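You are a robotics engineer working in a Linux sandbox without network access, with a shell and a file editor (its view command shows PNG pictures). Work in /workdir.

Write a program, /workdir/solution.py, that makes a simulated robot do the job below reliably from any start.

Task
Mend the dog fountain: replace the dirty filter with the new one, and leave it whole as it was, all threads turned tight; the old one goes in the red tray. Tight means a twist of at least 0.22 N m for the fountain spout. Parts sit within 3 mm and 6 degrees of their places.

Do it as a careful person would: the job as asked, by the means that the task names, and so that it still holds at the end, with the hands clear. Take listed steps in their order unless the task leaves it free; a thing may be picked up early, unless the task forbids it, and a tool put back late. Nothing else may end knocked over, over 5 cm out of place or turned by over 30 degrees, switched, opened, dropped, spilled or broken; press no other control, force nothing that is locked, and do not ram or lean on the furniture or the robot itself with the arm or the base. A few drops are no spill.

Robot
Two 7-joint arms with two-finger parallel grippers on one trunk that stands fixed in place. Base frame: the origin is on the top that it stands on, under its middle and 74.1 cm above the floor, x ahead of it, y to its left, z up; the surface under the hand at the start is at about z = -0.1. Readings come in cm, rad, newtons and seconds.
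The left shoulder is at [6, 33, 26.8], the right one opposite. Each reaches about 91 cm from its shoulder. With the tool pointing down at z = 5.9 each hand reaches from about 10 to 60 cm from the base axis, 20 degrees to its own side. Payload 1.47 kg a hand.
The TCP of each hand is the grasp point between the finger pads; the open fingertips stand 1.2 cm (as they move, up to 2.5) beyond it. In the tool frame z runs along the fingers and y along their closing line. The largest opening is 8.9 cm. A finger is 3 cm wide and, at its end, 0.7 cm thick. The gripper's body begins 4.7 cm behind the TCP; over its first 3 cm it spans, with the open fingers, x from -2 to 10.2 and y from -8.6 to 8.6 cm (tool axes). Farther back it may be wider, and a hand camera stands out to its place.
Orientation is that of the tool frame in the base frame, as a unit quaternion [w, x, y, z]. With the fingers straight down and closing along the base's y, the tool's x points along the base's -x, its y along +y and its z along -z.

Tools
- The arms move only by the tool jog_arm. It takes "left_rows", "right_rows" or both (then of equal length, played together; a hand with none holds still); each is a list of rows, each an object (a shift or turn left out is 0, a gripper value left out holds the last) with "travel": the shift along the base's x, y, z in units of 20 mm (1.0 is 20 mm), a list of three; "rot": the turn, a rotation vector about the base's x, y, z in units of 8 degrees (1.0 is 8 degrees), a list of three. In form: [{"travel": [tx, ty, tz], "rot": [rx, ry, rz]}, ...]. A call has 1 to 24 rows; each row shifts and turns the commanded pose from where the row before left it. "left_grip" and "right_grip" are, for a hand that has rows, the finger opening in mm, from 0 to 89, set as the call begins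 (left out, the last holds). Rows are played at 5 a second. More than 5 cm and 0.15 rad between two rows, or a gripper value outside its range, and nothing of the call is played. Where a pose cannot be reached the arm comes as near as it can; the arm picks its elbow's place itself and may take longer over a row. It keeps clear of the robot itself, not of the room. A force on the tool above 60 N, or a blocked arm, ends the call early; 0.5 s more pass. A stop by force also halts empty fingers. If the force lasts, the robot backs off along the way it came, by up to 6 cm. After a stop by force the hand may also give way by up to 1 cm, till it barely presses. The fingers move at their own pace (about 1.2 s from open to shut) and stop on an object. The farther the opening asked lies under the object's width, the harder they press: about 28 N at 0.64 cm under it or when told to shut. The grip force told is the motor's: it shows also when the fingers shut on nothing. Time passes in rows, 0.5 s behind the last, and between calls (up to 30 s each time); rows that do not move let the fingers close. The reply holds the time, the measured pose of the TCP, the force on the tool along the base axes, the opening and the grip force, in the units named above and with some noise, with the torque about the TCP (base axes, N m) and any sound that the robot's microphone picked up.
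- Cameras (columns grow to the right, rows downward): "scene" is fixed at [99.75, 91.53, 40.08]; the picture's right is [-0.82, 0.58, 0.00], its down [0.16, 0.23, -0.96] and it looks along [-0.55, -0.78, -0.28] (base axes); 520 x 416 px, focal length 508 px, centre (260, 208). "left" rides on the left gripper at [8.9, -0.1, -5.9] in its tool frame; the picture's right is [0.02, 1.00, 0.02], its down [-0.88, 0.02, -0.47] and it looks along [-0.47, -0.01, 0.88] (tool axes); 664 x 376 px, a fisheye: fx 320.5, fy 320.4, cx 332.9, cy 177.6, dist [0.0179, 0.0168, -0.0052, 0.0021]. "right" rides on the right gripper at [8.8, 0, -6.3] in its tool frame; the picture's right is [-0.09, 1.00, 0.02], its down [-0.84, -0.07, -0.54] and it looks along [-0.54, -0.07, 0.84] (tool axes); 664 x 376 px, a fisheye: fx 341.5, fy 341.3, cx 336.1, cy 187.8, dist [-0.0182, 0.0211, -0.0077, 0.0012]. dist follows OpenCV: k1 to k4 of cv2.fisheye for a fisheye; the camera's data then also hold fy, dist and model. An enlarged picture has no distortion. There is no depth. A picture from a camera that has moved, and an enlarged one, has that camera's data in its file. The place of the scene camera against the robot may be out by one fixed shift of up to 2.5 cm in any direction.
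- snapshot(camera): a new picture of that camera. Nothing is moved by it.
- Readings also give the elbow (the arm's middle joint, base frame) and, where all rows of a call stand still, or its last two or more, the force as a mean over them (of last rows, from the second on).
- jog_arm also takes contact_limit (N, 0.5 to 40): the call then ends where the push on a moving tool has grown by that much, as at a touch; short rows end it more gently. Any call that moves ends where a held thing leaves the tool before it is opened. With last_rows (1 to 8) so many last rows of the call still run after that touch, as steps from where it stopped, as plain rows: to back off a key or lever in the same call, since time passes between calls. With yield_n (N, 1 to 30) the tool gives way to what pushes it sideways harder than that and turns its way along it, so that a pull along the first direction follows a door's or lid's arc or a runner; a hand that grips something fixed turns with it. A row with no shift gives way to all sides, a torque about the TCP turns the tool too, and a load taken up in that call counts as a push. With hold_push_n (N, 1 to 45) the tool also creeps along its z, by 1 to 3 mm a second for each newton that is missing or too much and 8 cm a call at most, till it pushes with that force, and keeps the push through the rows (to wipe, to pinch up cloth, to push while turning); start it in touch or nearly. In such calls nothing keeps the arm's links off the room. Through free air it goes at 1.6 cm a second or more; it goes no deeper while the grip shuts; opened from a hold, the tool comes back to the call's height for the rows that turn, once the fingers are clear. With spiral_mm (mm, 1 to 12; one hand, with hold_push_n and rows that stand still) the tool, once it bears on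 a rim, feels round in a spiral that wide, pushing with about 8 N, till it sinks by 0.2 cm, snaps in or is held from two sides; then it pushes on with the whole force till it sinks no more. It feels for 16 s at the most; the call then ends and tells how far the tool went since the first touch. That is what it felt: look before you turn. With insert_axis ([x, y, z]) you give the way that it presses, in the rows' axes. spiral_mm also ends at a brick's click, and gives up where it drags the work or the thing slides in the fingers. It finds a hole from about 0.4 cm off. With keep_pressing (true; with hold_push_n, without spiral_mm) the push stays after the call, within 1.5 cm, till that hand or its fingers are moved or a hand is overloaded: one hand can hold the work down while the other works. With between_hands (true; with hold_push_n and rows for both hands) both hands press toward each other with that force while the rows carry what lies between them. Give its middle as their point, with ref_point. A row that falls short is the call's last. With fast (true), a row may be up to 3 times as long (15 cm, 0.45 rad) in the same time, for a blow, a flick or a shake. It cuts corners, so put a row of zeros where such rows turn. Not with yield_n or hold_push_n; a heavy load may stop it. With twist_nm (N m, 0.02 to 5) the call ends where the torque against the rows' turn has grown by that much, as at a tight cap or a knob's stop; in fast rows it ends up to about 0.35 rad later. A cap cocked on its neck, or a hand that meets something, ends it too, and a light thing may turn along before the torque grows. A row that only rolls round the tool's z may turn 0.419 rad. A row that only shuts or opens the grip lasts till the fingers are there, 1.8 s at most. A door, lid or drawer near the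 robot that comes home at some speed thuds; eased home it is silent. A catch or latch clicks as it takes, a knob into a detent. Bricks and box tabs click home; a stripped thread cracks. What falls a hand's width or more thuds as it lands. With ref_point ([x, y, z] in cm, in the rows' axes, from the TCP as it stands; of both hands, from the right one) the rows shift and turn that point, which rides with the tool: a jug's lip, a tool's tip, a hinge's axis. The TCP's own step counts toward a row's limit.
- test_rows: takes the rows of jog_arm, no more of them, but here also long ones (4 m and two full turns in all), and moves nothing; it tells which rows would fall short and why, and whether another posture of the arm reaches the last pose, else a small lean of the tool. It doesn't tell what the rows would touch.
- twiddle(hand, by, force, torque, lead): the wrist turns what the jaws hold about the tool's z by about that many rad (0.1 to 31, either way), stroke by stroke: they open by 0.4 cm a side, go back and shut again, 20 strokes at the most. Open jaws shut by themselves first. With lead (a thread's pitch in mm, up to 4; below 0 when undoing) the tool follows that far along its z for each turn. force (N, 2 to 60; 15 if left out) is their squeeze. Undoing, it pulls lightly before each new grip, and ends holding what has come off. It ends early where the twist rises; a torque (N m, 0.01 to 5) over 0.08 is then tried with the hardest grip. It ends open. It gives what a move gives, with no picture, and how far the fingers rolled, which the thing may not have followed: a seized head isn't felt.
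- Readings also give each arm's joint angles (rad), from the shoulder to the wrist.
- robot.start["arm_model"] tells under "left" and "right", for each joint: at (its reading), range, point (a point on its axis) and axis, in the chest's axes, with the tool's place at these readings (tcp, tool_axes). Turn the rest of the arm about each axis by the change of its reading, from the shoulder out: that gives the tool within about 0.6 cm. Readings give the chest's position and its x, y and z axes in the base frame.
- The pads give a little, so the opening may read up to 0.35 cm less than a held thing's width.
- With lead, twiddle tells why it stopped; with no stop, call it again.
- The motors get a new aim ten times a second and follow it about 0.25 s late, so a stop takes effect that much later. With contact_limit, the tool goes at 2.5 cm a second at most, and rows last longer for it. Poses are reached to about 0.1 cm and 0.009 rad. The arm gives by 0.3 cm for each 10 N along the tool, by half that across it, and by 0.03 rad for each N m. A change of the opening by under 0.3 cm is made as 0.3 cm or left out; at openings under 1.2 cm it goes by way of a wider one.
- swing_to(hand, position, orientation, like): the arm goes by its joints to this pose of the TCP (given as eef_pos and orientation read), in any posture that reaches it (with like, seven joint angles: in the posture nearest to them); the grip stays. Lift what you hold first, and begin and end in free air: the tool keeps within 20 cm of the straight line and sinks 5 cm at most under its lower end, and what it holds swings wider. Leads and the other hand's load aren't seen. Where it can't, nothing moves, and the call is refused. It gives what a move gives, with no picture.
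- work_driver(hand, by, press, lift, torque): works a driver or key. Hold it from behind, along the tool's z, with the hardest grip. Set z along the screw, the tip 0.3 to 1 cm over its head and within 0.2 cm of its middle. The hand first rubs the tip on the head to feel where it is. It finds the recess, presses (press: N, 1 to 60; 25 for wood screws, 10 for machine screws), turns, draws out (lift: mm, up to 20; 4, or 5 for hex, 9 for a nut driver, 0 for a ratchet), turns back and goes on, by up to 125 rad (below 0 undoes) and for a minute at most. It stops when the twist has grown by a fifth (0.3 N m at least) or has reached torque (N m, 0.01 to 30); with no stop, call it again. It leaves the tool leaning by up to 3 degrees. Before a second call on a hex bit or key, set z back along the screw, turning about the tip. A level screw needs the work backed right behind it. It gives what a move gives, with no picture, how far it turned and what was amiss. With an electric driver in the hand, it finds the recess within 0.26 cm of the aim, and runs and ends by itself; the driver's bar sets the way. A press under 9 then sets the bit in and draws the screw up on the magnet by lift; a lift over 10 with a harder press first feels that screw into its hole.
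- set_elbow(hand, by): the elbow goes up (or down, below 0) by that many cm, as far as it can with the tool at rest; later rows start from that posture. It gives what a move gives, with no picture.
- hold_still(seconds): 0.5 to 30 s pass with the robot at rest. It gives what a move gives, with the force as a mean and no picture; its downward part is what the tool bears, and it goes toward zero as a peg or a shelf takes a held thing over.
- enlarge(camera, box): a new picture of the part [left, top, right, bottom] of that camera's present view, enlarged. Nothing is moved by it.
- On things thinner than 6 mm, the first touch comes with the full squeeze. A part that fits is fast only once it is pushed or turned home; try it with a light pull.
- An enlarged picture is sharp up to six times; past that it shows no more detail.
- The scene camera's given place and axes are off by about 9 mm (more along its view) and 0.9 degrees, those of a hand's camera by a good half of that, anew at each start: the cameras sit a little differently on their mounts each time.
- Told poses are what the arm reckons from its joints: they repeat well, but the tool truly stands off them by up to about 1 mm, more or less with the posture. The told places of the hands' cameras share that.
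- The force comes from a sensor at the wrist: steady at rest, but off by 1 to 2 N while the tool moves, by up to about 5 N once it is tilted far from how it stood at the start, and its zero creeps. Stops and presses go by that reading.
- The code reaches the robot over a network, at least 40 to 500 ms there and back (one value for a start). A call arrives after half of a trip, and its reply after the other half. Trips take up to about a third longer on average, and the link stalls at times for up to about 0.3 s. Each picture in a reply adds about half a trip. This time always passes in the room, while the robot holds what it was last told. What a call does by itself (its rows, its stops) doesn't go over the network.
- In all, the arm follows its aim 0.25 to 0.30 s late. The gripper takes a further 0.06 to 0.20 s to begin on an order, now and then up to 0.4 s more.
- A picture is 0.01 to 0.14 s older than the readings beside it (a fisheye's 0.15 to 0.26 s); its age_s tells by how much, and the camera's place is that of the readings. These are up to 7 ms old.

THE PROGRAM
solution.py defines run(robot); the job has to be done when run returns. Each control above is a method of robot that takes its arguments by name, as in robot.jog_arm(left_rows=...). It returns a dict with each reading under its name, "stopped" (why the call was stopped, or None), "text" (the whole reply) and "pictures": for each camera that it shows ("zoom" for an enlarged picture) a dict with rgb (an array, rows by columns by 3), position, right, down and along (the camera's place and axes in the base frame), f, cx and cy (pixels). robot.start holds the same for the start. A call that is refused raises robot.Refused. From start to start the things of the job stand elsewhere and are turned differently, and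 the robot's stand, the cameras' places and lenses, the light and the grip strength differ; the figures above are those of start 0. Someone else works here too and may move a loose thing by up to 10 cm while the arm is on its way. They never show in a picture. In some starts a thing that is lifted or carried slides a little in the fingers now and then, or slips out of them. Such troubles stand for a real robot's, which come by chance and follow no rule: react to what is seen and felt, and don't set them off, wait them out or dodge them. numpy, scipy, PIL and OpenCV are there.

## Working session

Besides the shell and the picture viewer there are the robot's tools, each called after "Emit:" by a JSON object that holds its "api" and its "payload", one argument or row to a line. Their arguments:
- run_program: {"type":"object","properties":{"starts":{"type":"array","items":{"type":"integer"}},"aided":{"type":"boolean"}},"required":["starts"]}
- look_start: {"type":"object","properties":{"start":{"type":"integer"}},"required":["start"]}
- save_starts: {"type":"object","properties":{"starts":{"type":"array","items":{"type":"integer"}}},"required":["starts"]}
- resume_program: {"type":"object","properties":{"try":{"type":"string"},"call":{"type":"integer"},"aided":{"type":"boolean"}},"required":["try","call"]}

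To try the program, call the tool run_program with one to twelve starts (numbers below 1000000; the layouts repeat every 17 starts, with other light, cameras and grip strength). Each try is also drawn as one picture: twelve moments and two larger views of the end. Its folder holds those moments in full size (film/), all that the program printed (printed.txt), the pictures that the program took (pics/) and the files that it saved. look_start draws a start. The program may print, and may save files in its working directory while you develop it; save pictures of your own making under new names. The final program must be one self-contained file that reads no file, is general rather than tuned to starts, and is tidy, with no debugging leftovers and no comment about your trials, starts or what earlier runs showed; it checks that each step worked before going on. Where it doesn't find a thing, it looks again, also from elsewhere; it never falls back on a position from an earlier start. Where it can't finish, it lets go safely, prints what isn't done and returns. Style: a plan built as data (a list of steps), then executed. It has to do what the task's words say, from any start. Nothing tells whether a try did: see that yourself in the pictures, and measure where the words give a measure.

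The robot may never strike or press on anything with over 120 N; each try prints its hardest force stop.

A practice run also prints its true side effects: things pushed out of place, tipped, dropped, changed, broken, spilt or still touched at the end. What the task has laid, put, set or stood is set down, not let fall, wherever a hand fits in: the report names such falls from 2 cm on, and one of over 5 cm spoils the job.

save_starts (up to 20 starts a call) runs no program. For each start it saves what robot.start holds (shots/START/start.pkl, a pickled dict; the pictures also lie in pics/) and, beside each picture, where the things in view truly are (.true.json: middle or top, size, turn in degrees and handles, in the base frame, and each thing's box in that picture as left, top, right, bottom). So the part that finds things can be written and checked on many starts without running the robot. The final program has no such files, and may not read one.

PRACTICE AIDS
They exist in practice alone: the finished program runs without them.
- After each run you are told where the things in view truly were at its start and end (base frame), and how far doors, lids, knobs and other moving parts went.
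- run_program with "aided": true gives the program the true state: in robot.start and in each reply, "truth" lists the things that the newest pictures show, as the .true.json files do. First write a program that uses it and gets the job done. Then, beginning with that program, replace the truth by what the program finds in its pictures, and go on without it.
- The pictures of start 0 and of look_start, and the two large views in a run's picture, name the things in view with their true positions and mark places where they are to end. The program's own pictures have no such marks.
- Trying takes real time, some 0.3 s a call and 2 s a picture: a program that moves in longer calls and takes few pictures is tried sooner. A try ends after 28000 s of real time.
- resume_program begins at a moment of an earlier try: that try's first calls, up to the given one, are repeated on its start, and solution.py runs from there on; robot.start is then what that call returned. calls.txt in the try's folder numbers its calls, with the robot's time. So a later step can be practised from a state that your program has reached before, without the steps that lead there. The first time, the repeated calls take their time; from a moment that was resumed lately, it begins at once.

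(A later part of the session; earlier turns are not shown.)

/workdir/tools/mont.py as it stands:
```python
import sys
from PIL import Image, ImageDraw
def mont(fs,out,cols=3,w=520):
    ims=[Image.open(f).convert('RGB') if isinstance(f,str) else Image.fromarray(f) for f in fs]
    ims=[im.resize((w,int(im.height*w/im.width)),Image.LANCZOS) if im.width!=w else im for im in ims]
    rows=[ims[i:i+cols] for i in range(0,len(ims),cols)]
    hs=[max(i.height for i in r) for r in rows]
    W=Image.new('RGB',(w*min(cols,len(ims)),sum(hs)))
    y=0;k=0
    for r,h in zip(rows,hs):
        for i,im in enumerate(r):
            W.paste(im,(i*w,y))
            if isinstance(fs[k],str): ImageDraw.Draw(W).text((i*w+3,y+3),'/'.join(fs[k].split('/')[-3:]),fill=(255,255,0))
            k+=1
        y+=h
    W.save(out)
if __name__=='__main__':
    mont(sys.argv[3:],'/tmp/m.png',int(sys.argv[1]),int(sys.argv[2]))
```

Emit:
{"api": "run_program", "payload": {
  "starts": [35,36,38,39,40,41,42,43,44,46,47,48],
  "aided": true
}}

```text
start 35: the program ran to its end; ended at 303 s after 171 calls; force stops 0; side effects: fountain filter is still touched; picture: runs/021_start35/film.png
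truly, at the start (base frame, cm): fountain bowl middle [43.9, 20.5, 6.4], turned 149.0 degrees; new filter middle [72.4, -5.5, 1.9], turned 113.0 degrees; filter cage middle [43.9, 20.5, 6.1], turned 149.0 degrees; drinking dish middle [43.9, 20.5, 9.7], turned 149.0 degrees; fountain spout middle [43.9, 20.5, 12.9], turned 81.0 degrees; dirty filter middle [43.9, 20.5, 5.8], turned 149.0 degrees; fountain scrap top [9.2, 13.8, -0.1], turned -176.0 degrees; dog fountain leaflet middle [33.3, -10.0, 12.8], turned 169.0 degrees; yellow t-shirt middle [41.3, -33.8, 2.7], its own corners (two of the hem, then the upper outer ends) [[42.5, -25.9, -0.3], [41.8, -33.2, -0.3], [30.6, -36.5, -0.4], [50.0, -30.0, -0.4]], the middle of its top edge [37.4, -41.5, 0.0], 20% lying open
truly, at the end (base frame, cm): fountain bowl middle [43.1, 21.1, 6.4], turned 155.0 degrees; new filter middle [70.9, -4.6, 18.8], turned 114.0 degrees; filter cage middle [28.4, 36.2, 1.8], turned 177.0 degrees; drinking dish middle [66.8, 22.3, 0.9], turned 156.0 degrees; fountain spout middle [57.5, 4.8, 1.1], turned 140.0 degrees; dirty filter middle [9.3, 14.1, 1.9], turned 112.0 degrees; fountain scrap top [9.2, 13.8, -0.1], turned -176.0 degrees; green parts tray middle [78.2, -3.5, 0.1], turned 171.0 degrees; dog fountain leaflet middle [33.3, -10.0, 12.8], turned 169.0 degrees; folded green t-shirt middle [76.2, -41.6, 2.6], turned -11.0 degrees; folded blue t-shirt middle [77.1, -40.8, 0.5], turned -14.0 degrees; yellow t-shirt middle [41.3, -33.8, 2.7], its own corners (two of the hem, then the upper outer ends) [[42.5, -25.9, -0.3], [41.8, -33.2, -0.3], [30.6, -36.5, -0.4], [50.0, -30.0, -0.4]], the middle of its top edge [37.4, -41.5, 0.0], 20% lying open
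Not done: put_on_stem ['new filter'] the left hand can't get to its place

start 36: the program ran to its end; ended at 633 s after 291 calls; force stops 0; side effects: none; picture: runs/021_start36/film.png
truly, at the start (base frame, cm): fountain bowl middle [45.6, 24.5, 5.9], turned -167.0 degrees; new filter middle [81.6, 3.1, 1.9], turned 139.0 degrees; filter cage middle [45.6, 24.5, 5.6], turned -167.0 degrees; drinking dish middle [45.6, 24.5, 8.9], turned -167.0 degrees; fountain spout middle [45.6, 24.5, 11.5], turned -167.0 degrees; dirty filter middle [45.6, 24.5, 5.3], turned -167.0 degrees; fountain scrap top [17.7, 9.3, 0.2], turned -177.0 degrees; dog fountain leaflet middle [48.5, -7.3, 13.0], turned -178.0 degrees
truly, at the end (base frame, cm): fountain bowl middle [45.0, 25.3, 5.9], turned -163.0 degrees; new filter middle [45.0, 25.3, 5.4], turned 151.0 degrees; filter cage middle [45.0, 25.4, 5.6], turned -164.0 degrees; drinking dish middle [45.0, 25.4, 8.9], turned -164.0 degrees; fountain spout middle [45.0, 25.3, 11.5], turned 152.0 degrees; dirty filter middle [17.6, 9.5, 1.9], turned 131.0 degrees; fountain scrap top [17.7, 9.3, 0.2], turned -177.0 degrees; dog fountain leaflet middle [48.5, -7.3, 13.0], turned -178.0 degrees; red tray middle [17.7, 9.3, 1.6], turned -177.0 degrees

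start 38: the program ran to its end; ended at 655 s after 332 calls; force stops 0; side effects: none; picture: runs/021_start38/film.png
truly, at the start (base frame, cm): fountain bowl middle [49.5, 21.1, 5.8], turned 172.0 degrees; new filter middle [83.9, 10.2, 1.3], turned 125.0 degrees; filter cage middle [49.5, 21.1, 5.5], turned 172.0 degrees; drinking dish middle [49.5, 21.1, 9.1], turned 172.0 degrees; fountain spout middle [49.5, 21.1, 12.1], turned 43.0 degrees; dirty filter middle [49.5, 21.1, 5.2], turned 172.0 degrees; fountain scrap top [27.9, 15.0, -0.5], turned -151.0 degrees; dog fountain leaflet middle [49.1, -9.4, 12.3], turned 173.0 degrees; red tray middle [27.9, 15.0, 0.9], turned -151.0 degrees; yellow t-shirt middle [53.2, -32.0, 2.2], its own corners (two of the hem, then the upper outer ends) [[53.9, -24.1, -0.8], [53.7, -31.4, -0.8], [42.7, -35.4, -0.8], [61.6, -27.7, -0.8]], the middle of its top edge [49.7, -39.9, -0.4], 20% lying open
truly, at the end (base frame, cm): fountain bowl middle [49.5, 20.6, 5.8], turned 174.0 degrees; new filter middle [49.5, 20.6, 5.4], turned 125.0 degrees; filter cage middle [49.5, 20.6, 5.5], turned 111.0 degrees; drinking dish middle [49.4, 20.6, 9.1], turned 171.0 degrees; fountain spout middle [49.5, 20.6, 12.0], turned 93.0 degrees; dirty filter middle [27.8, 15.3, 1.4], turned 69.0 degrees; fountain scrap top [28.1, 14.9, -0.5], turned -151.0 degrees; dog fountain leaflet middle [49.1, -9.4, 12.3], turned 173.0 degrees; red tray middle [28.1, 14.9, 0.9], turned -151.0 degrees
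Not done: pick_up ['cage'] the cage is no longer where it was seen

start 39: the program ran to its end; ended at 660 s after 321 calls; force stops 0; side effects: none; picture: runs/021_start39/film.png
truly, at the start (base frame, cm): fountain bowl middle [53.7, 23.5, 6.6], turned 160.0 degrees; new filter middle [81.8, 10.1, 2.2], turned 150.0 degrees; filter cage middle [53.7, 23.5, 6.3], turned 160.0 degrees; drinking dish middle [53.7, 23.5, 9.8], turned 160.0 degrees; fountain spout middle [53.7, 23.5, 12.7], turned 160.0 degrees; dirty filter middle [53.7, 23.5, 6.0], turned 160.0 degrees; fountain scrap top [17.9, 14.0, 0.4], turned 161.0 degrees; dog fountain leaflet middle [46.1, -8.2, 13.2], turned 175.0 degrees; red tray middle [17.9, 14.0, 1.6], turned 161.0 degrees
truly, at the end (base frame, cm): fountain bowl middle [55.2, 22.3, 6.6], turned 150.0 degrees; new filter middle [55.2, 22.3, 6.2], turned 149.0 degrees; filter cage middle [55.3, 22.3, 6.3], turned 152.0 degrees; drinking dish middle [55.3, 22.4, 9.8], turned -177.0 degrees; fountain spout middle [55.2, 22.3, 12.7], turned 58.0 degrees; dirty filter middle [18.2, 13.8, 2.2], turned 78.0 degrees; dog fountain leaflet middle [46.1, -8.2, 13.2], turned 175.0 degrees
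Not done: pick_up ['dish'] the dish is no longer where it was seen

start 40: the program ran to its end; ended at 479 s after 239 calls; force stops 0; side effects: none; picture: runs/021_start40/film.png
truly, at the start (base frame, cm): fountain bowl middle [49.9, 18.2, 6.8], turned 130.0 degrees; new filter middle [86.8, 1.9, 2.2], turned 102.0 degrees; filter cage middle [49.9, 18.2, 6.4], turned 130.0 degrees; drinking dish middle [49.9, 18.2, 10.1], turned 130.0 degrees; fountain spout middle [49.9, 18.2, 13.0], turned 130.0 degrees; dirty filter middle [49.9, 18.2, 6.1], turned 130.0 degrees; fountain scrap top [14.1, 11.0, 0.4], turned 172.0 degrees; dog fountain leaflet middle [52.0, -12.6, 13.2], turned 177.0 degrees; red tray middle [14.1, 11.0, 1.8], turned 172.0 degrees
truly, at the end (base frame, cm): fountain bowl middle [50.2, 17.6, 6.8], turned 128.0 degrees; new filter middle [50.2, 17.6, 6.1], turned 105.0 degrees; filter cage middle [50.2, 17.7, 6.4], turned 143.0 degrees; drinking dish middle [50.2, 17.6, 10.1], turned 129.0 degrees; fountain spout middle [66.6, 7.0, 1.5], turned -23.0 degrees; dirty filter middle [14.1, 11.1, 2.3], turned 69.0 degrees; fountain scrap top [14.2, 10.6, 0.4], turned 172.0 degrees; dog fountain leaflet middle [52.0, -12.6, 13.2], turned 177.0 degrees; green parts tray middle [90.0, 2.8, 0.5], turned 177.0 degrees
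Not done: pick_up ['spout'] the spout is nowhere to be seen
Not done: pick_up ['spout'] the spout is nowhere to be seen
Not done: pick_up ['spout'] the spout is nowhere to be seen

start 41: the program ran to its end; ended at 498 s after 277 calls; force stops 0; side effects: none; picture: runs/021_start41/film.png
truly, at the start (base frame, cm): fountain bowl middle [51.1, 14.8, 5.6], turned 137.0 degrees; new filter middle [78.1, 2.8, 1.7], turned -60.0 degrees; filter cage middle [51.1, 14.8, 5.3], turned 137.0 degrees; drinking dish middle [51.1, 14.8, 8.5], turned 137.0 degrees; fountain spout middle [51.1, 14.8, 11.2], turned 64.0 degrees; dirty filter middle [51.1, 14.8, 5.0], turned 137.0 degrees; fountain scrap top [16.8, 18.2, 0.0], turned -174.0 degrees; dog fountain leaflet middle [32.9, -13.8, 12.9], turned 168.0 degrees; red tray middle [16.8, 18.2, 1.3], turned -174.0 degrees
truly, at the end (base frame, cm): fountain bowl middle [52.3, 14.8, 5.6], turned 135.0 degrees; new filter middle [52.3, 14.8, 5.0], turned -66.0 degrees; filter cage middle [52.2, 14.9, 5.3], turned 150.0 degrees; drinking dish middle [52.2, 14.9, 8.5], turned 150.0 degrees; fountain spout middle [52.3, 14.8, 11.0], turned 79.0 degrees; dirty filter middle [16.9, 18.6, 1.7], turned 79.0 degrees; fountain scrap top [16.8, 18.2, 0.0], turned -174.0 degrees; dog fountain leaflet middle [32.9, -13.8, 12.9], turned 168.0 degrees

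start 42: the program ran to its end; ended at 55 s after 33 calls; force stops 0; side effects: none; picture: runs/021_start42/film.png
truly, at the start (base frame, cm): fountain bowl middle [47.4, 16.2, 5.4], turned -163.0 degrees; new filter middle [89.8, 10.8, 1.5], turned -14.0 degrees; filter cage middle [47.4, 16.2, 5.1], turned -163.0 degrees; drinking dish middle [47.4, 16.2, 8.3], turned -163.0 degrees; fountain spout middle [47.4, 16.2, 10.8], turned -163.0 degrees; dirty filter middle [47.4, 16.2, 4.8], turned -163.0 degrees; fountain scrap top [21.4, 5.8, -0.2], turned 154.0 degrees; dog fountain leaflet middle [55.6, -10.4, 12.7], turned -179.0 degrees; red tray middle [21.4, 5.8, 1.2], turned 154.0 degrees
truly, at the end (base frame, cm): fountain bowl middle [47.4, 16.2, 5.4], turned -163.0 degrees; new filter middle [89.8, 10.8, 1.5], turned -14.0 degrees; filter cage middle [47.4, 16.2, 5.1], turned -163.0 degrees; drinking dish middle [47.4, 16.2, 8.3], turned -163.0 degrees; fountain spout middle [47.4, 16.2, 10.8], turned -163.0 degrees; dirty filter middle [47.4, 16.2, 4.8], turned -163.0 degrees; fountain scrap top [21.4, 5.8, -0.2], turned 154.0 degrees; dog fountain leaflet middle [55.6, -10.4, 12.7], turned -179.0 degrees; red tray middle [21.4, 5.8, 1.2], turned 154.0 degrees
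Not done: find_fountain [] the fountain is nowhere to be seen
Not done: find_fountain [] the spout is no longer where it was seen
Not done: find_fountain [] the spout is no longer where it was seen

start 43: the program ran to its end; ended at 623 s after 322 calls; force stops 1, the hardest at 60 N; side effects: none; picture: runs/021_start43/film.png
truly, at the start (base frame, cm): fountain bowl middle [49.3, 14.8, 6.9], turned 146.0 degrees; new filter middle [85.0, -1.6, 2.3], turned 176.0 degrees; filter cage middle [49.3, 14.8, 6.6], turned 146.0 degrees; drinking dish middle [49.3, 14.8, 10.2], turned 146.0 degrees; fountain spout middle [49.3, 14.8, 13.3], turned -113.0 degrees; dirty filter middle [49.3, 14.8, 6.2], turned 146.0 degrees; fountain scrap top [17.0, 7.6, 0.3], turned 170.0 degrees; dog fountain leaflet middle [49.0, -18.9, 13.2], turned 166.0 degrees; red tray middle [17.0, 7.6, 1.7], turned 170.0 degrees; yellow t-shirt middle [51.7, -41.7, 3.1], its own corners (two of the hem, then the upper outer ends) [[52.6, -33.8, 0.1], [52.2, -41.1, 0.1], [41.1, -44.8, 0.1], [60.2, -37.6, 0.1]], the middle of its top edge [48.0, -49.5, 0.5], 20% lying open
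truly, at the end (base frame, cm): fountain bowl middle [47.5, 15.0, 6.9], turned 146.0 degrees; new filter middle [47.5, 15.0, 6.2], turned 173.0 degrees; filter cage middle [47.6, 15.1, 6.5], turned 148.0 degrees; drinking dish middle [47.6, 15.0, 10.2], turned 171.0 degrees; fountain spout middle [47.5, 15.0, 13.2], turned 92.0 degrees; dirty filter middle [17.2, 7.5, 2.3], turned 98.0 degrees; fountain scrap top [17.0, 7.6, 0.3], turned 170.0 degrees; dog fountain leaflet middle [49.0, -18.9, 13.2], turned 166.0 degrees

start 44: the program ran to its end; ended at 595 s after 285 calls; force stops 0; side effects: none; picture: runs/021_start44/film.png
truly, at the start (base frame, cm): fountain bowl middle [50.3, 13.3, 5.7], turned -164.0 degrees; new filter middle [80.5, -1.1, 1.8], turned 138.0 degrees; filter cage middle [50.3, 13.3, 5.5], turned -164.0 degrees; drinking dish middle [50.3, 13.3, 8.7], turned -164.0 degrees; fountain spout middle [50.3, 13.3, 11.4], turned 85.0 degrees; dirty filter middle [50.3, 13.3, 5.2], turned -164.0 degrees; fountain scrap top [17.5, 13.0, 0.1], turned 172.0 degrees; dog fountain leaflet middle [44.4, -12.3, 13.0], turned 168.0 degrees; red tray middle [17.5, 13.0, 1.4], turned 172.0 degrees; yellow t-shirt middle [46.5, -37.1, 2.9], its own corners (two of the hem, then the upper outer ends) [[47.6, -29.3, -0.1], [47.0, -36.5, -0.1], [35.9, -40.0, -0.2], [55.1, -33.3, -0.2]], the middle of its top edge [42.6, -44.9, 0.2], 20% lying open
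truly, at the end (base frame, cm): fountain bowl middle [50.5, 13.0, 5.7], turned -168.0 degrees; new filter middle [50.5, 13.0, 5.2], turned 137.0 degrees; filter cage middle [50.5, 13.1, 5.5], turned -167.0 degrees; drinking dish middle [50.5, 13.1, 8.6], turned -166.0 degrees; fountain spout middle [50.5, 13.0, 11.2], turned 97.0 degrees; dirty filter middle [17.7, 13.1, 1.8], turned 134.0 degrees; fountain scrap top [17.5, 13.0, 0.1], turned 172.0 degrees; dog fountain leaflet middle [44.4, -12.3, 13.0], turned 168.0 degrees

start 46: the program ran to its end; ended at 366 s after 180 calls; force stops 0; side effects: fountain filter is still touched; picture: runs/021_start46/film.png
truly, at the start (base frame, cm): fountain bowl middle [54.5, 16.4, 6.4], turned 168.0 degrees; new filter middle [88.5, 5.5, 1.9], turned 30.0 degrees; filter cage middle [54.5, 16.4, 6.1], turned 168.0 degrees; drinking dish middle [54.5, 16.4, 9.7], turned 168.0 degrees; fountain spout middle [54.5, 16.4, 12.8], turned 108.0 degrees; dirty filter middle [54.5, 16.4, 5.8], turned 168.0 degrees; fountain scrap top [20.3, 7.5, 0.0], turned 162.0 degrees; dog fountain leaflet middle [55.5, -8.5, 12.9], turned 176.0 degrees; red tray middle [20.3, 7.5, 1.3], turned 162.0 degrees
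truly, at the end (base frame, cm): fountain bowl middle [54.5, 16.3, 6.4], turned 169.0 degrees; new filter middle [54.7, 16.2, 14.1], turned 28.0 degrees; filter cage middle [34.9, 10.0, 1.8], turned 150.0 degrees; drinking dish middle [33.8, 28.0, 1.0], turned -160.0 degrees; fountain spout middle [70.9, 27.9, 1.1], turned -114.0 degrees; dirty filter middle [20.4, 7.6, 1.9], turned 110.0 degrees; fountain scrap top [20.3, 7.5, 0.0], turned 162.0 degrees; dog fountain leaflet middle [55.5, -8.5, 12.9], turned 176.0 degrees; red tray middle [20.3, 7.5, 1.3], turned 162.0 degrees; green parts tray middle [92.2, 8.1, 0.2], turned -176.0 degrees
Not done: put_on_stem ['new filter'] the new filter does not go down the stem

start 47: the program ran to its end; ended at 628 s after 285 calls; force stops 0; side effects: none; picture: runs/021_start47/film.png
truly, at the start (base frame, cm): fountain bowl middle [53.5, 14.8, 5.8], turned 173.0 degrees; new filter middle [86.9, -4.5, 1.8], turned 41.0 degrees; filter cage middle [53.5, 14.8, 5.5], turned 173.0 degrees; drinking dish middle [53.5, 14.8, 8.7], turned 173.0 degrees; fountain spout middle [53.5, 14.8, 11.3], turned -102.0 degrees; dirty filter middle [53.5, 14.8, 5.2], turned 173.0 degrees; fountain scrap top [19.8, 13.8, 0.2], turned 151.0 degrees; dog fountain leaflet middle [52.8, -12.4, 13.0], turned 173.0 degrees; red tray middle [19.8, 13.8, 1.5], turned 151.0 degrees
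truly, at the end (base frame, cm): fountain bowl middle [53.7, 14.4, 5.8], turned 168.0 degrees; new filter middle [53.7, 14.4, 5.2], turned 50.0 degrees; filter cage middle [53.7, 14.4, 5.5], turned -176.0 degrees; drinking dish middle [53.7, 14.4, 8.7], turned -176.0 degrees; fountain spout middle [53.7, 14.4, 11.3], turned 53.0 degrees; dirty filter middle [19.9, 13.6, 1.8], turned 87.0 degrees; fountain scrap top [20.0, 13.5, 0.2], turned 151.0 degrees; dog fountain leaflet middle [52.8, -12.4, 13.0], turned 173.0 degrees
Not done: pick_up ['new filter'] the new filter is out of reach

start 48: the program ran to its end; ended at 486 s after 265 calls; force stops 0; side effects: none; picture: runs/021_start48/film.png
truly, at the start (base frame, cm): fountain bowl middle [42.2, 23.9, 5.0], turned 173.0 degrees; new filter middle [73.8, 26.7, 1.1], turned 76.0 degrees; filter cage middle [42.2, 23.9, 4.8], turned 173.0 degrees; drinking dish middle [42.2, 23.9, 7.9], turned 173.0 degrees; fountain spout middle [42.2, 23.9, 10.6], turned -40.0 degrees; dirty filter middle [42.2, 23.9, 4.5], turned 173.0 degrees; fountain scrap top [10.6, 16.4, -0.6], turned -150.0 degrees; dog fountain leaflet middle [47.7, -1.8, 12.3], turned -171.0 degrees; yellow t-shirt middle [58.2, -23.1, 2.2], its own corners (two of the hem, then the upper outer ends) [[56.4, -15.4, -0.8], [58.5, -22.3, -0.8], [49.4, -29.6, -0.9], [64.8, -16.4, -0.9]], the middle of its top edge [57.5, -31.7, -0.5], 20% lying open; red tray middle [10.6, 16.4, 0.8], turned -150.0 degrees
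truly, at the end (base frame, cm): fountain bowl middle [43.1, 24.6, 5.0], turned 173.0 degrees; new filter middle [43.1, 24.6, 4.5], turned -154.0 degrees; filter cage middle [43.1, 24.6, 4.7], turned -172.0 degrees; drinking dish middle [43.1, 24.6, 7.9], turned -172.0 degrees; fountain spout middle [43.1, 24.6, 10.5], turned 98.0 degrees; dirty filter middle [10.2, 17.1, 1.1], turned 61.0 degrees; fountain scrap top [10.6, 16.4, -0.6], turned -150.0 degrees; dog fountain leaflet middle [47.7, -1.8, 12.3], turned -171.0 degrees
```

```bash
cd /workdir && ls && cat build.sh && cat src/a_base.py
```

```text
__pycache__
build.sh
exp
pics
runs
shots
solution.py
src
start0
tools
#!/bin/sh
cd /workdir
if [ "$1" = final ]; then cat src/a_base.py src/b_arm.py src/c_job.py > solution.py; else cat src/a_base.py src/b_arm.py src/c_job.py src/z_dev.py $2 > solution.py; fi
python3 -m py_compile solution.py
"""Replace the filter of the dog fountain.

The left hand looks and handles the parts; the right hand steadies the bowl.
Lengths are in cm, angles in rad, forces in N and twists in N m, all in the base frame.
"""
from dataclasses import dataclass, replace

import cv2
import numpy as np
from scipy import ndimage
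from scipy.optimize import least_squares
from scipy.spatial.transform import Rotation

UP = np.array([0.0, 0.0, 1.0])
ZERO = np.zeros(3)
DEG = np.pi / 180
SHOULDER = {"left": np.array([6.0, 33.0, 26.8]), "right": np.array([6.0, -33.0, 26.8])}
WRIST = np.array([-7.6, 0.0, -24.7])  # from the TCP, in tool axes
WRIST_RANGE = (14.5, 64.3)  # from the shoulder

# Weights of red, green and blue that make a colour stand out.
YELLOW = (0.5, 0.5, -1.0)
WHITE = (0.0, 0.0, 1.0)
BLUE = (-1.0, 0.0, 1.0)
TAN = (1.0, 0.3, -1.0)
TEAL = (-1.0, 0.7, 0.3)


@dataclass(frozen=True)
class Part:
    """A round part that is stacked on the fountain's stem."""
    name: str
    tint: tuple
    hole: float     # radius of the dark hole in its top
    radius: float   # radius where the fingers take it
    span: float     # largest radius
    height: float
    seat: float     # height of its top over the table in the whole fountain

    def scaled(self, scale):
        sizes = ("hole", "radius", "span", "height", "seat")
        return replace(self, **{key: getattr(self, key) * scale for key in sizes})


# The fountain's proportions; its actual scale is measured.
PARTS = {part.name: part for part in (
    Part("spout", YELLOW, 0.3, 1.6, 1.6, 2.9, 13.7),
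    Part("dish", WHITE, 0.575, 1.4, 6.8, 2.6, 10.8),
    Part("cage", TEAL, 0.575, 2.9, 2.9, 4.2, 8.2),
    Part("dirty filter", TAN, 0.575, 2.45, 2.45, 3.6, 7.6),
    Part("new filter", WHITE, 0.575, 2.45, 2.45, 3.6, 7.6),
)}
RIM_RADIUS, RIM_WIDTH, RIM_HEIGHT = 10.44, 0.45, 6.15
STEM_HEIGHT = 12.8
PITCH = 0.2
TRAY_FLOOR = 0.4


class Failed(Exception):
    """A step did not have the effect that it should."""


# ---------------------------------------------------------------- geometry

def heading(angle):
    """Level unit vector(s) at the given angle(s) from the base's x."""
    return np.stack([np.cos(angle), np.sin(angle), np.zeros_like(angle)], axis=-1)


def bearing(point, side="left"):
    """Direction in which a point lies from a shoulder."""
    away = point - SHOULDER[side]
    return np.arctan2(away[1], away[0])


def at_height(point, z):
    return np.array([point[0], point[1], z])


def level_distance(a, b):
    return np.linalg.norm((a - b)[..., :2], axis=-1)


def tool(yaw, tilt=0.0, roll=0.0):
    """Tool axes: fingers down and camera toward yaw, the tips swung that way by tilt, then rolled."""
    return Rotation.from_euler("ZYZ", [yaw, -tilt, roll]).as_matrix() @ np.diag([1.0, -1.0, -1.0])


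def in_reach(pos, tilt):
    """Whether the left arm reaches a point with its fingers swung outward by tilt."""
    rot = tool(bearing(pos), tilt)
    return WRIST_RANGE[0] < np.linalg.norm(pos + rot @ WRIST - SHOULDER["left"]) < WRIST_RANGE[1]


def least_tilt(pos):
    """The smallest tilt at which the left arm reaches a point, or None."""
    tilts = sorted(np.arange(-30, 46) * DEG, key=abs)
    return next((tilt for tilt in tilts if in_reach(pos, tilt)), None)


def fingertip(width):
    """How far the fingertips stand beyond the TCP at an opening."""
    return np.sqrt(5.5 ** 2 - (width / 2 - 0.9) ** 2) - 3.0


def level_grid(centre, half, step):
    """Points of a level square round centre; the first index runs along x."""
    ticks = np.arange(-round(half / step), round(half / step) + 1) * step
    x, y = np.meshgrid(ticks, ticks, indexing="ij")
    return centre + np.stack([x, y, np.zeros_like(x)], axis=-1)


def best_point(grid, score):
    return grid.reshape(-1, 3)[score.argmax()]


def intersect(sightings):
    """The point nearest to all lines (eye, point), and by how much the worst misses it."""
    eyes = [eye for eye, _ in sightings]
    ways = [(point - eye) / np.linalg.norm(point - eye) for eye, point in sightings]
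    across = [np.eye(3) - np.outer(way, way) for way in ways]
    best = np.linalg.lstsq(sum(across), sum(a @ eye for a, eye in zip(across, eyes)), rcond=None)[0]
    return best, max(np.linalg.norm(a @ (best - eye)) for a, eye in zip(across, eyes))


# ------------------------------------------------------------------ vision

class View:
    """A picture, with its camera's place and axes corrected by a shift and a turn."""

    def __init__(self, picture, correction):
        self.picture = picture
        told = np.array([picture[key] for key in ("right", "down", "along")]).T
        self.eye = np.array(picture["position"]) + told @ correction[:3]
        self.axes = told @ Rotation.from_rotvec(correction[3:]).as_matrix()

    def project(self, points):
        lens = self.picture
        x, y, z = np.moveaxis((points - self.eye) @ self.axes, -1, 0)
        if lens.get("model") == "fisheye":
            off_axis = np.hypot(x, y) + 1e-9
            angle = np.arctan2(off_axis, z)
            gain = angle * np.polyval([*lens["dist"][::-1], 1.0], np.minimum(angle, 1.4) ** 2) / off_axis
            fy = lens["fy"]
        else:
            gain, fy = 1 / np.maximum(z, 1e-3), lens["f"]
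        return np.stack([lens["cx"] + lens["f"] * gain * x, lens["cy"] + fy * gain * y], axis=-1)

    def colours(self, points):
        """The colours in which a 2-D array of points appears; NaN outside the picture."""
        pixels = self.project(points).astype(np.float32)
        return cv2.remap(self.picture["rgb"].astype(np.float32), pixels, None, cv2.INTER_LINEAR,
                         borderValue=(np.nan,) * 3)

    def slide(self, point, z):
        """The point at height z that appears where the given one does."""
        return self.eye + (point - self.eye) * (z - self.eye[2]) / (point[2] - self.eye[2])


@dataclass
class Circle:
    centre: np.ndarray
    radius: float
    support: float  # share of its round on which an edge lies


def fit_circle(view, centre, radius, slack, give=0.1, tint=None, wall=0.0):
    """The level circle within slack of a guess that lies on edges of the picture.

    give is the share by which the radius may be off.
    With tint, only edges count where that colour grows outward.
    With wall, the circle is the outer of two edges that far apart.
    """
    ways = heading(np.linspace(0, 2 * np.pi, 360, endpoint=False))
    spokes = ways.reshape(-1, 5, 3).mean(axis=1)
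    basis = np.c_[spokes[:, :2], np.ones(len(spokes))]
    pixel = np.linalg.norm(centre - view.eye) / view.picture["f"]
    step = max(pixel / 2, 0.008)

    def edges(band, step):
        offsets = np.arange(-round(band / step), round(band / step) + 1) * step
        total = 0.0
        for edge in {radius, radius - wall}:
            rings = view.colours(centre + ways[:, None] * np.maximum(edge + offsets, 0)[:, None])
            rings = rings.reshape(len(spokes), 5, -1, 3).mean(axis=1)
            slope = np.nan_to_num(ndimage.gaussian_filter1d(rings, 1.5, axis=1, order=1, mode="nearest"))
            total += np.sqrt(np.linalg.norm(slope, axis=2) if tint is None else np.maximum(slope @ tint, 0))
        return offsets, total

    while slack > 2 * step:
        coarse = max(step, slack / 10)
        offsets, strength = edges(2.5 * slack, coarse)
        ticks = np.linspace(-slack, slack, 15)
        trials = np.stack(np.meshgrid(ticks, ticks, ticks * min(1, give * radius / slack)), -1).reshape(-1, 3)
        index = np.clip(np.rint((trials @ basis.T - offsets[0]) / coarse).astype(int), 0, len(offsets) - 1)
        best = trials[strength[np.arange(len(spokes)), index].sum(axis=1).argmax()]
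        centre, radius, slack = centre + at_height(best, 0), radius + best[2], slack / 4

    offsets, strength = edges(7 * step, step)
    weight = (strength / (strength.max(axis=1, keepdims=True) + 1e-9)) ** 12
    seen = strength.max(axis=1) > max(0.4 * np.percentile(strength.max(axis=1), 75), 0.7)
    if seen.sum() < 12:
        return Circle(centre, radius, 0.0)
    found = weight[seen] @ offsets / weight[seen].sum(axis=1)
    limits = np.array([np.inf, np.inf, give * radius])
    fit = least_squares(lambda x: basis[seen] @ x - found, ZERO, bounds=(-limits, limits),
                        loss="cauchy", f_scale=step)
    support = np.sum(np.abs(fit.fun) < 2 * step) / len(spokes)
    return Circle(centre + at_height(fit.x, 0), radius + fit.x[2], support)


def ring_mean(image, inner, outer):
    """Mean of an image over a ring round each pixel; NaN where most of the ring is unseen."""
    size = int(np.ceil(outer))
    distance = np.hypot(*np.mgrid[-size:size + 1, -size:size + 1])
    kernel = ((distance >= inner) & (distance <= outer)).astype(np.float32)
    kernel /= kernel.sum()
    total, seen = (cv2.filter2D(layer.astype(np.float32), -1, kernel, borderType=cv2.BORDER_CONSTANT)
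                   for layer in (np.nan_to_num(image), np.isfinite(image)))
    return np.where(seen > 0.6, total / np.maximum(seen, 0.6), np.nan)


def find_tops(view, part, centre, reach):
    """Places at the height of centre that look like a part's top, as (score, point), best first."""
    step = 0.1
    grid = level_grid(centre, reach + part.span + 2, step)
    image = view.colours(grid) @ part.tint
    hole = ring_mean(image, 0, 0.7 * part.hole / step)
    zone = (1.4 * part.hole / step, 0.8 * part.radius / step)
    face = ring_mean(image, *zone)
    mottle = np.sqrt(np.maximum(ring_mean(image ** 2, *zone) - face ** 2, 0))
    around = ring_mean(image, 1.15 * part.span / step, (1.15 * part.span + 1) / step)
    score = np.nan_to_num(face - np.maximum(hole, around) - mottle)
    score[level_distance(grid, centre) > reach] = 0
    peaks = (score == ndimage.maximum_filter(score, 21)) & (score > 10)
    return sorted(zip(score[peaks], grid[peaks]), key=lambda peak: -peak[0])[:5]


def shades(view, grid):
    """Redness, yellowness and brightness of points, as logarithms: a colour cast only shifts them."""
    red, green, blue = np.moveaxis(np.log(cv2.GaussianBlur(view.colours(grid), (3, 3), 0) + 8), -1, 0)
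    return np.stack([red - green, (red + green) / 2 - blue, (red + green) / 2], axis=-1)


def bare_ground(views, grid, foot, inner, outer):
    """Which points of the grid have, in some view, the colour of the ground in a ring round foot."""
    distance = level_distance(grid, foot)
    bare = np.zeros(distance.shape, bool)
    for view in views:
        shade = shades(view, grid)
        sample = shade[(distance > inner) & (distance < outer) & np.isfinite(shade[..., 0])]
        if len(sample) > 50:
            warm = sample[:, 0] + sample[:, 1]
            ground = np.median(sample[warm >= np.percentile(warm, 30)], axis=0)
            bare |= np.linalg.norm((shade - ground) / (0.13, 0.22, 0.7), axis=-1) < 1
    return ndimage.median_filter(bare, 5)


def find_trays(view, centre, reach):
    """Red squares of a tray's size at the height of centre, as (middle, side), best first."""
    step = 0.2
    grid = level_grid(centre, reach, step)
    redness = np.nan_to_num(shades(view, grid)[..., 0])
    strongest = cv2.blur(redness, (25, 25)).max()
    found = []
    for share in (0.6, 0.75):
        mask = ndimage.binary_opening(redness > max(share * strongest, 0.45), iterations=2)
        for outline in cv2.findContours(mask.astype(np.uint8), cv2.RETR_EXTERNAL, cv2.CHAIN_APPROX_SIMPLE)[0]:
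            (column, row), sides, _ = cv2.minAreaRect(outline)
            short, long = np.sort(sides) * step
            if short > 8 and long < 20:
                squareness = cv2.contourArea(outline) * step ** 2 / long ** 2
                found.append((squareness, grid[0, 0] + step * np.array([row, column, 0]), short))
    return [(middle, side) for _, middle, side in sorted(found, key=lambda tray: -tray[0])]
```

```bash
cd /workdir && cat src/b_arm.py && cat src/z_dev.py && cat tools/lg.sh tools/dv.py
```

```text
# -------------------------------------------------------------------- arms

class Arm:
    """One arm: its newest readings, its moves and its camera."""

    def __init__(self, robot, side):
        self.robot, self.side = robot, side
        self.load_width = None
        self.read(robot.start)
        self.correction = np.zeros(6)
        self.lens = robot.start["pictures"][side]
        self.lens_pose = (self.pos, self.rot)

    def read(self, reply):
        """Take in a reply's readings and return why the call was stopped, if it was."""
        own = {key.partition("_")[2]: value for key, value in reply.items() if key.startswith(self.side + "_")}
        self.pos = np.array(own["eef_pos"], float)
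        self.rot = Rotation.from_quat(np.roll(own["orientation"], -1)).as_matrix()
        self.force = np.array(own.get("mean force", own["wrist_force"]))
        self.width, self.joints = own["width"], own["joint angles"]
        if self.load_width and self.width < self.load_width - 0.8:
            self.load_width = None
            raise Failed("the part slipped out of the fingers")
        if "out of reach" in reply.get("text", ""):
            raise Failed(f"the {self.side} hand can't get to its place")
        return reply.get("stopped")

    def jog(self, shift=ZERO, turn=ZERO, step=3.0, arc=0.14, rest=0, opening=None, **options):
        """Shift and turn the tool by rows of at most step and arc, then stand still for rest rows."""
        count = int(np.ceil(max(np.linalg.norm(shift) / step, np.linalg.norm(turn) / arc, 1)))
        row = {"travel": (shift / count / 2).tolist(), "rot": (turn / count / (8 * DEG)).tolist()}
        rows = [row] * count + [{}] * rest
        if opening is not None:
            options[self.side + "_grip"] = float(np.clip(10 * opening, 0, 89))
        for first in range(0, len(rows), 24):
            stopped = self.read(self.robot.jog_arm(**{self.side + "_rows": rows[first:first + 24]}, **options))
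            if stopped:
                return stopped
        return None

    def head_for(self, pos, rot=None, **options):
        turn = ZERO if rot is None else Rotation.from_matrix(rot @ self.rot.T).as_rotvec()
        if abs(self.joints[6]) > 1 and abs(self.joints[6] + turn[2] - bearing(pos, self.side) + bearing(self.pos, self.side)) > 3:
            self.jog(turn=-self.joints[6] * UP)  # the short way round would run into the wrist's stop
            turn = Rotation.from_matrix(rot @ self.rot.T).as_rotvec()
        return self.jog(pos - self.pos, turn, **options)

    def move(self, pos, rot=None, exact=False, **options):
        """Go straight to a pose, and fail if it isn't reached."""
        stopped = self.head_for(pos, rot, rest=0 if exact else 2, **options)
        if np.linalg.norm(pos - self.pos) > (0.5 if exact else 1.5):
            raise Failed(f"the {self.side} hand did not get to its place ({stopped or 'out of reach'})")
        if exact:
            self.head_for(pos, rot, rest=2)

    def touch(self, shift, force, step=0.4):
        """Shift the tool gently till it meets that force; tell whether it did."""
        return bool(self.jog(shift, step=step, contact_limit=force))

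    def swing(self, pos, rot, roll=0.0):
        """Go to a pose by the joints, into the posture with the elbow up."""
        like = [-bearing(pos, self.side), 0, 0, 1.8, 0, 1.2, roll]
        if self.side == "right":
            like[0] *= -1
        self.read(self.robot.swing_to(hand=self.side, position=pos.tolist(), like=[float(q) for q in like],
                                      orientation=np.roll(Rotation.from_matrix(rot).as_quat(), 1).tolist()))

    def open(self, width):
        self.load_width = None
        self.jog(opening=width)

    def close_on(self, width, tolerance=0.45):
        """Grip with full force, and fail unless the fingers stop at about that width."""
        self.jog(opening=0, rest=1)
        if abs(self.width + 0.15 - width) > tolerance:
            raise Failed(f"the {self.side} fingers stopped at {self.width} cm, not at {width:.1f}")
        self.load_width = self.width

    def camera(self, pos=None, rot=None):
        """The camera's geometry at a pose of the tool, by default the present one."""
        pos, rot = (self.pos, self.rot) if pos is None else (pos, rot)
        turn = rot @ self.lens_pose[1].T
        moved = {key: turn @ self.lens[key] for key in ("right", "down", "along")}
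        moved["position"] = pos + turn @ (self.lens["position"] - self.lens_pose[0])
        return View({**self.lens, **moved}, self.correction)

    def look(self):
        return View(self.robot.snapshot(camera=self.side)["pictures"][self.side], self.correction)

    def zoom(self, point, radius):
        """An enlarged view of what lies within radius of a point."""
        camera = self.camera()
        half = max(radius * self.lens["f"] / np.linalg.norm(point - camera.eye), 40)
        size = np.array(self.lens["rgb"].shape[1::-1])
        half = min(half, size[1] / 2)
        middle = np.clip(camera.project(point), half, size - half)
        box = [int(edge) for edge in (*(middle - half), *(middle + half))]
        return View(self.robot.enlarge(camera=self.side, box=box)["pictures"]["zoom"], self.correction)


# ======== development wrapper ========
import time as _t, base64 as _64, zlib as _z, builtins as _b, functools as _f, pickle as _p, traceback as _tb
np.set_printoptions(precision=2, suppress=True, linewidth=200)
_LOG = open('log.txt', 'w'); _REC = []; _STATES = []; RESUME = None; _DEPTH = [0]
def _log(*a): _b.print(*a, file=_LOG, flush=True)
def print(*a):
    _log('>>', *a)
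    if str(a[0]).startswith(('Not done', 'Trying')): _b.print(*a)
class _Spy:
    def __init__(s, r): s._r = r; s.start = r.start; s.Refused = r.Refused; s.n = 0; s.T = {}
    def __getattr__(s, name):
        def call(**k):
            t0 = _t.time()
            try: r = getattr(s._r, name)(**k)
            except s.Refused as e:
                _log('REFUSED', name, e); raise
            s.n += 1; r['wall'] = None; k['wall'] = _t.time() - t0
            _REC.append((name, k, {a: ({c: {x: y for x, y in p.items() if x != 'rgb'} for c, p in b.items()} if a == 'pictures' else b) for a, b in r.items()}))
            side = 'right' if 'right_rows' in k or k.get('hand') == 'right' else 'left'
            opt = {a: (round(b, 2) if isinstance(b, float) else b) for a, b in k.items() if not a.endswith('rows') and a not in ('wall', 'position', 'orientation', 'like', 'hand', 'box')}
            if side + '_eef_pos' in r:
                extra = {a: str(b)[:150] for a, b in r.items() if b and not a.startswith(('left', 'right', 'chest', 'stopped in')) and a not in ('text', 'truth', 'pictures', 'time')}
                _log(s.n, r['time'], name[:3], side[0], opt or '', r[side + '_eef_pos'], 'F', r[side + '_wrist_force'], 'Mz', r[side + '_moment'][2], 'w', r[side + '_width'], 'q', np.round(r[side + '_joint angles'], 1), extra or '')
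            else: _log(s.n, name, opt)
            for t in r.get('truth') or []:
                key = (t.get('centre') or t.get('top'), t.get('tilt'), t.get('yaw'), t.get('foot_top_z'))
                old = s.T.get(t['name'])
                if (old is None or np.abs(np.subtract(old[0], key[0])).max() > 0.15 or abs((old[1] or 0) - (key[1] or 0)) > 1 or abs((old[2] or 0) - (key[2] or 0)) > 3) and any(w in t['name'] for w in ('fountain', 'filter', 'dish', 'tray')):
                    s.T[t['name']] = key; _log('      T', t['name'], *key)
            return r
        return call
def _trace(f):
    @_f.wraps(f)
    def g(self, *a, **k):
        if not _DEPTH[0]:
            st = {a: b for a, b in vars(self).items() if a not in ('left', 'right', 'parts', 'grid', 'robot')}; st['corr'] = self.left.correction; st['load'] = self.left.load_width
            if getattr(self, 'grid', None) is not None: st['gc'] = self.grid.reshape(-1, 3).mean(0)
            _STATES.append((self.left.robot.n, f.__name__, a, _p.dumps(st)))
        _log('  ' * _DEPTH[0] + '==', f.__name__, *[getattr(x, 'name', x) for x in a if isinstance(x, (str, Part))]); _DEPTH[0] += 1
        try: return f(self, *a, **k)
        finally:
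            _DEPTH[0] -= 1
            if f.__name__ in ('gauge', 'find_bowl'): _log('   foot', self.foot, 'scale %.3f' % self.scale, 'corr', list(np.round(self.left.correction, 5).tolist()) if f.__name__ == 'gauge' else '')
    return g
for _n, _v in list(vars(Job).items()):
    if callable(_v) and not _n.startswith('_') and _n not in ('on_axis', 'travel', 'straighten', 'top_of_held', 'lookouts', 'sight_bowl', 'look_at', 'depth_of', 'room', 'free_roll', 'grip_pose', 'clearance'): setattr(Job, _n, _trace(_v))
PLAN = [tuple(getattr(Job, x.__name__) if callable(x) else x for x in s) for s in PLAN]
_run = run
def run(robot):
    spy = _Spy(robot)
    if RESUME:
        skip, blob = RESUME; del PLAN[:skip]; st = _p.loads(_z.decompress(_64.b64decode(blob)))
        spy.start = dict(spy.hold_still(seconds=0.5)); pic = spy.snapshot(camera='left')['pictures']['left']; spy.start['pictures'] = {'left': pic, 'right': pic}
        init = Job.__init__
        def again(self, robot):
            init(self, robot); self.left.correction = st.pop('corr'); self.left.load_width = st.pop('load')
            if 'gc' in st: self.grid = level_grid(st.pop('gc'), 50, 0.4)
            vars(self).update(st); self.parts = {n: q.scaled(self.scale) for n, q in PARTS.items()}
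        Job.__init__ = again
    try: _run(spy)
    except Exception: _log(_tb.format_exc()); _b.print(_tb.format_exc()[-400:])
    finally: _p.dump(_REC, open('rec.pkl', 'wb')); _p.dump([(n, f, [str(x) for x in a], b) for n, f, a, b in _STATES], open('states.pkl', 'wb'))
#!/bin/sh
# lg.sh run from to : log lines of calls from..to
awk -v a=$2 -v b=$3 '/^[0-9]+ /{n=$1} n>=a&&n<=b' /workdir/runs/$1/log.txt | sed "s/np.float64//g; s/array//g; s/{'stopped': .stopped in \(row [0-9]*\) (left hand): \(.\{22\}\).*/STOP \1 \2/; s/'contact_limit': /c/; s/'left_grip': /g/; s/ Mz [-0-9.]*//; s/, / /g" | if [ -z "$4" ]; then sed 's/ q \[[^]]*\]//'; else cat; fi | cut -c1-170
import sys,pickle,json,re,glob; sys.path[:0]=['/workdir/tools']
from PIL import Image
from mont import mont
exec(''.join(open(f'/workdir/src/{n}.py').read() for n in ('a_base','b_arm','c_job')))
np.set_printoptions(precision=2,suppress=True,linewidth=200)
class Run:
    def __init__(s,name):
        s.d=f'/workdir/runs/{name}' if not name.startswith('/') else name; s.log=open(s.d+'/log.txt').read(); s.R=pickle.load(open(s.d+'/rec.pkl','rb'))
        m=re.findall(r'foot \[(.*?)\] scale (\S+) corr (\[.*\])',s.log)
        if m: s.foot=np.array(m[-1][0].split(),float); s.scale=float(m[-1][1]); s.corr=np.array(eval(m[-1][2]))
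        else: s.corr=np.zeros(6)
        s.files=sorted([f for f in glob.glob(s.d+'/pics/*.png') if '/000_' not in f],key=lambda f:int(f.split('/')[-1].split('_')[0])); s.shots=[i+1 for i,c in enumerate(s.R) if c[2].get('pictures')]; s.files=s.files[-len(s.shots):]
    def file(s,n): return s.files[s.shots.index(n)]
    def view(s,n):
        p=dict(list(s.R[n-1][2]['pictures'].values())[0]); p['rgb']=np.array(Image.open(s.file(n)).convert('RGB')); return View(p,s.corr)
    def truth(s,n):
        T={}
        for c in s.R[:n]:
            for t in c[2].get('truth') or []: T[t['name']]=t
        return T
    def pose(s,n):
        r=[c[2] for c in s.R[:n] if 'left_eef_pos' in c[2]][-1]
        return np.array(r['left_eef_pos']),Rotation.from_quat(np.roll(r['left_orientation'],-1)).as_matrix()
```

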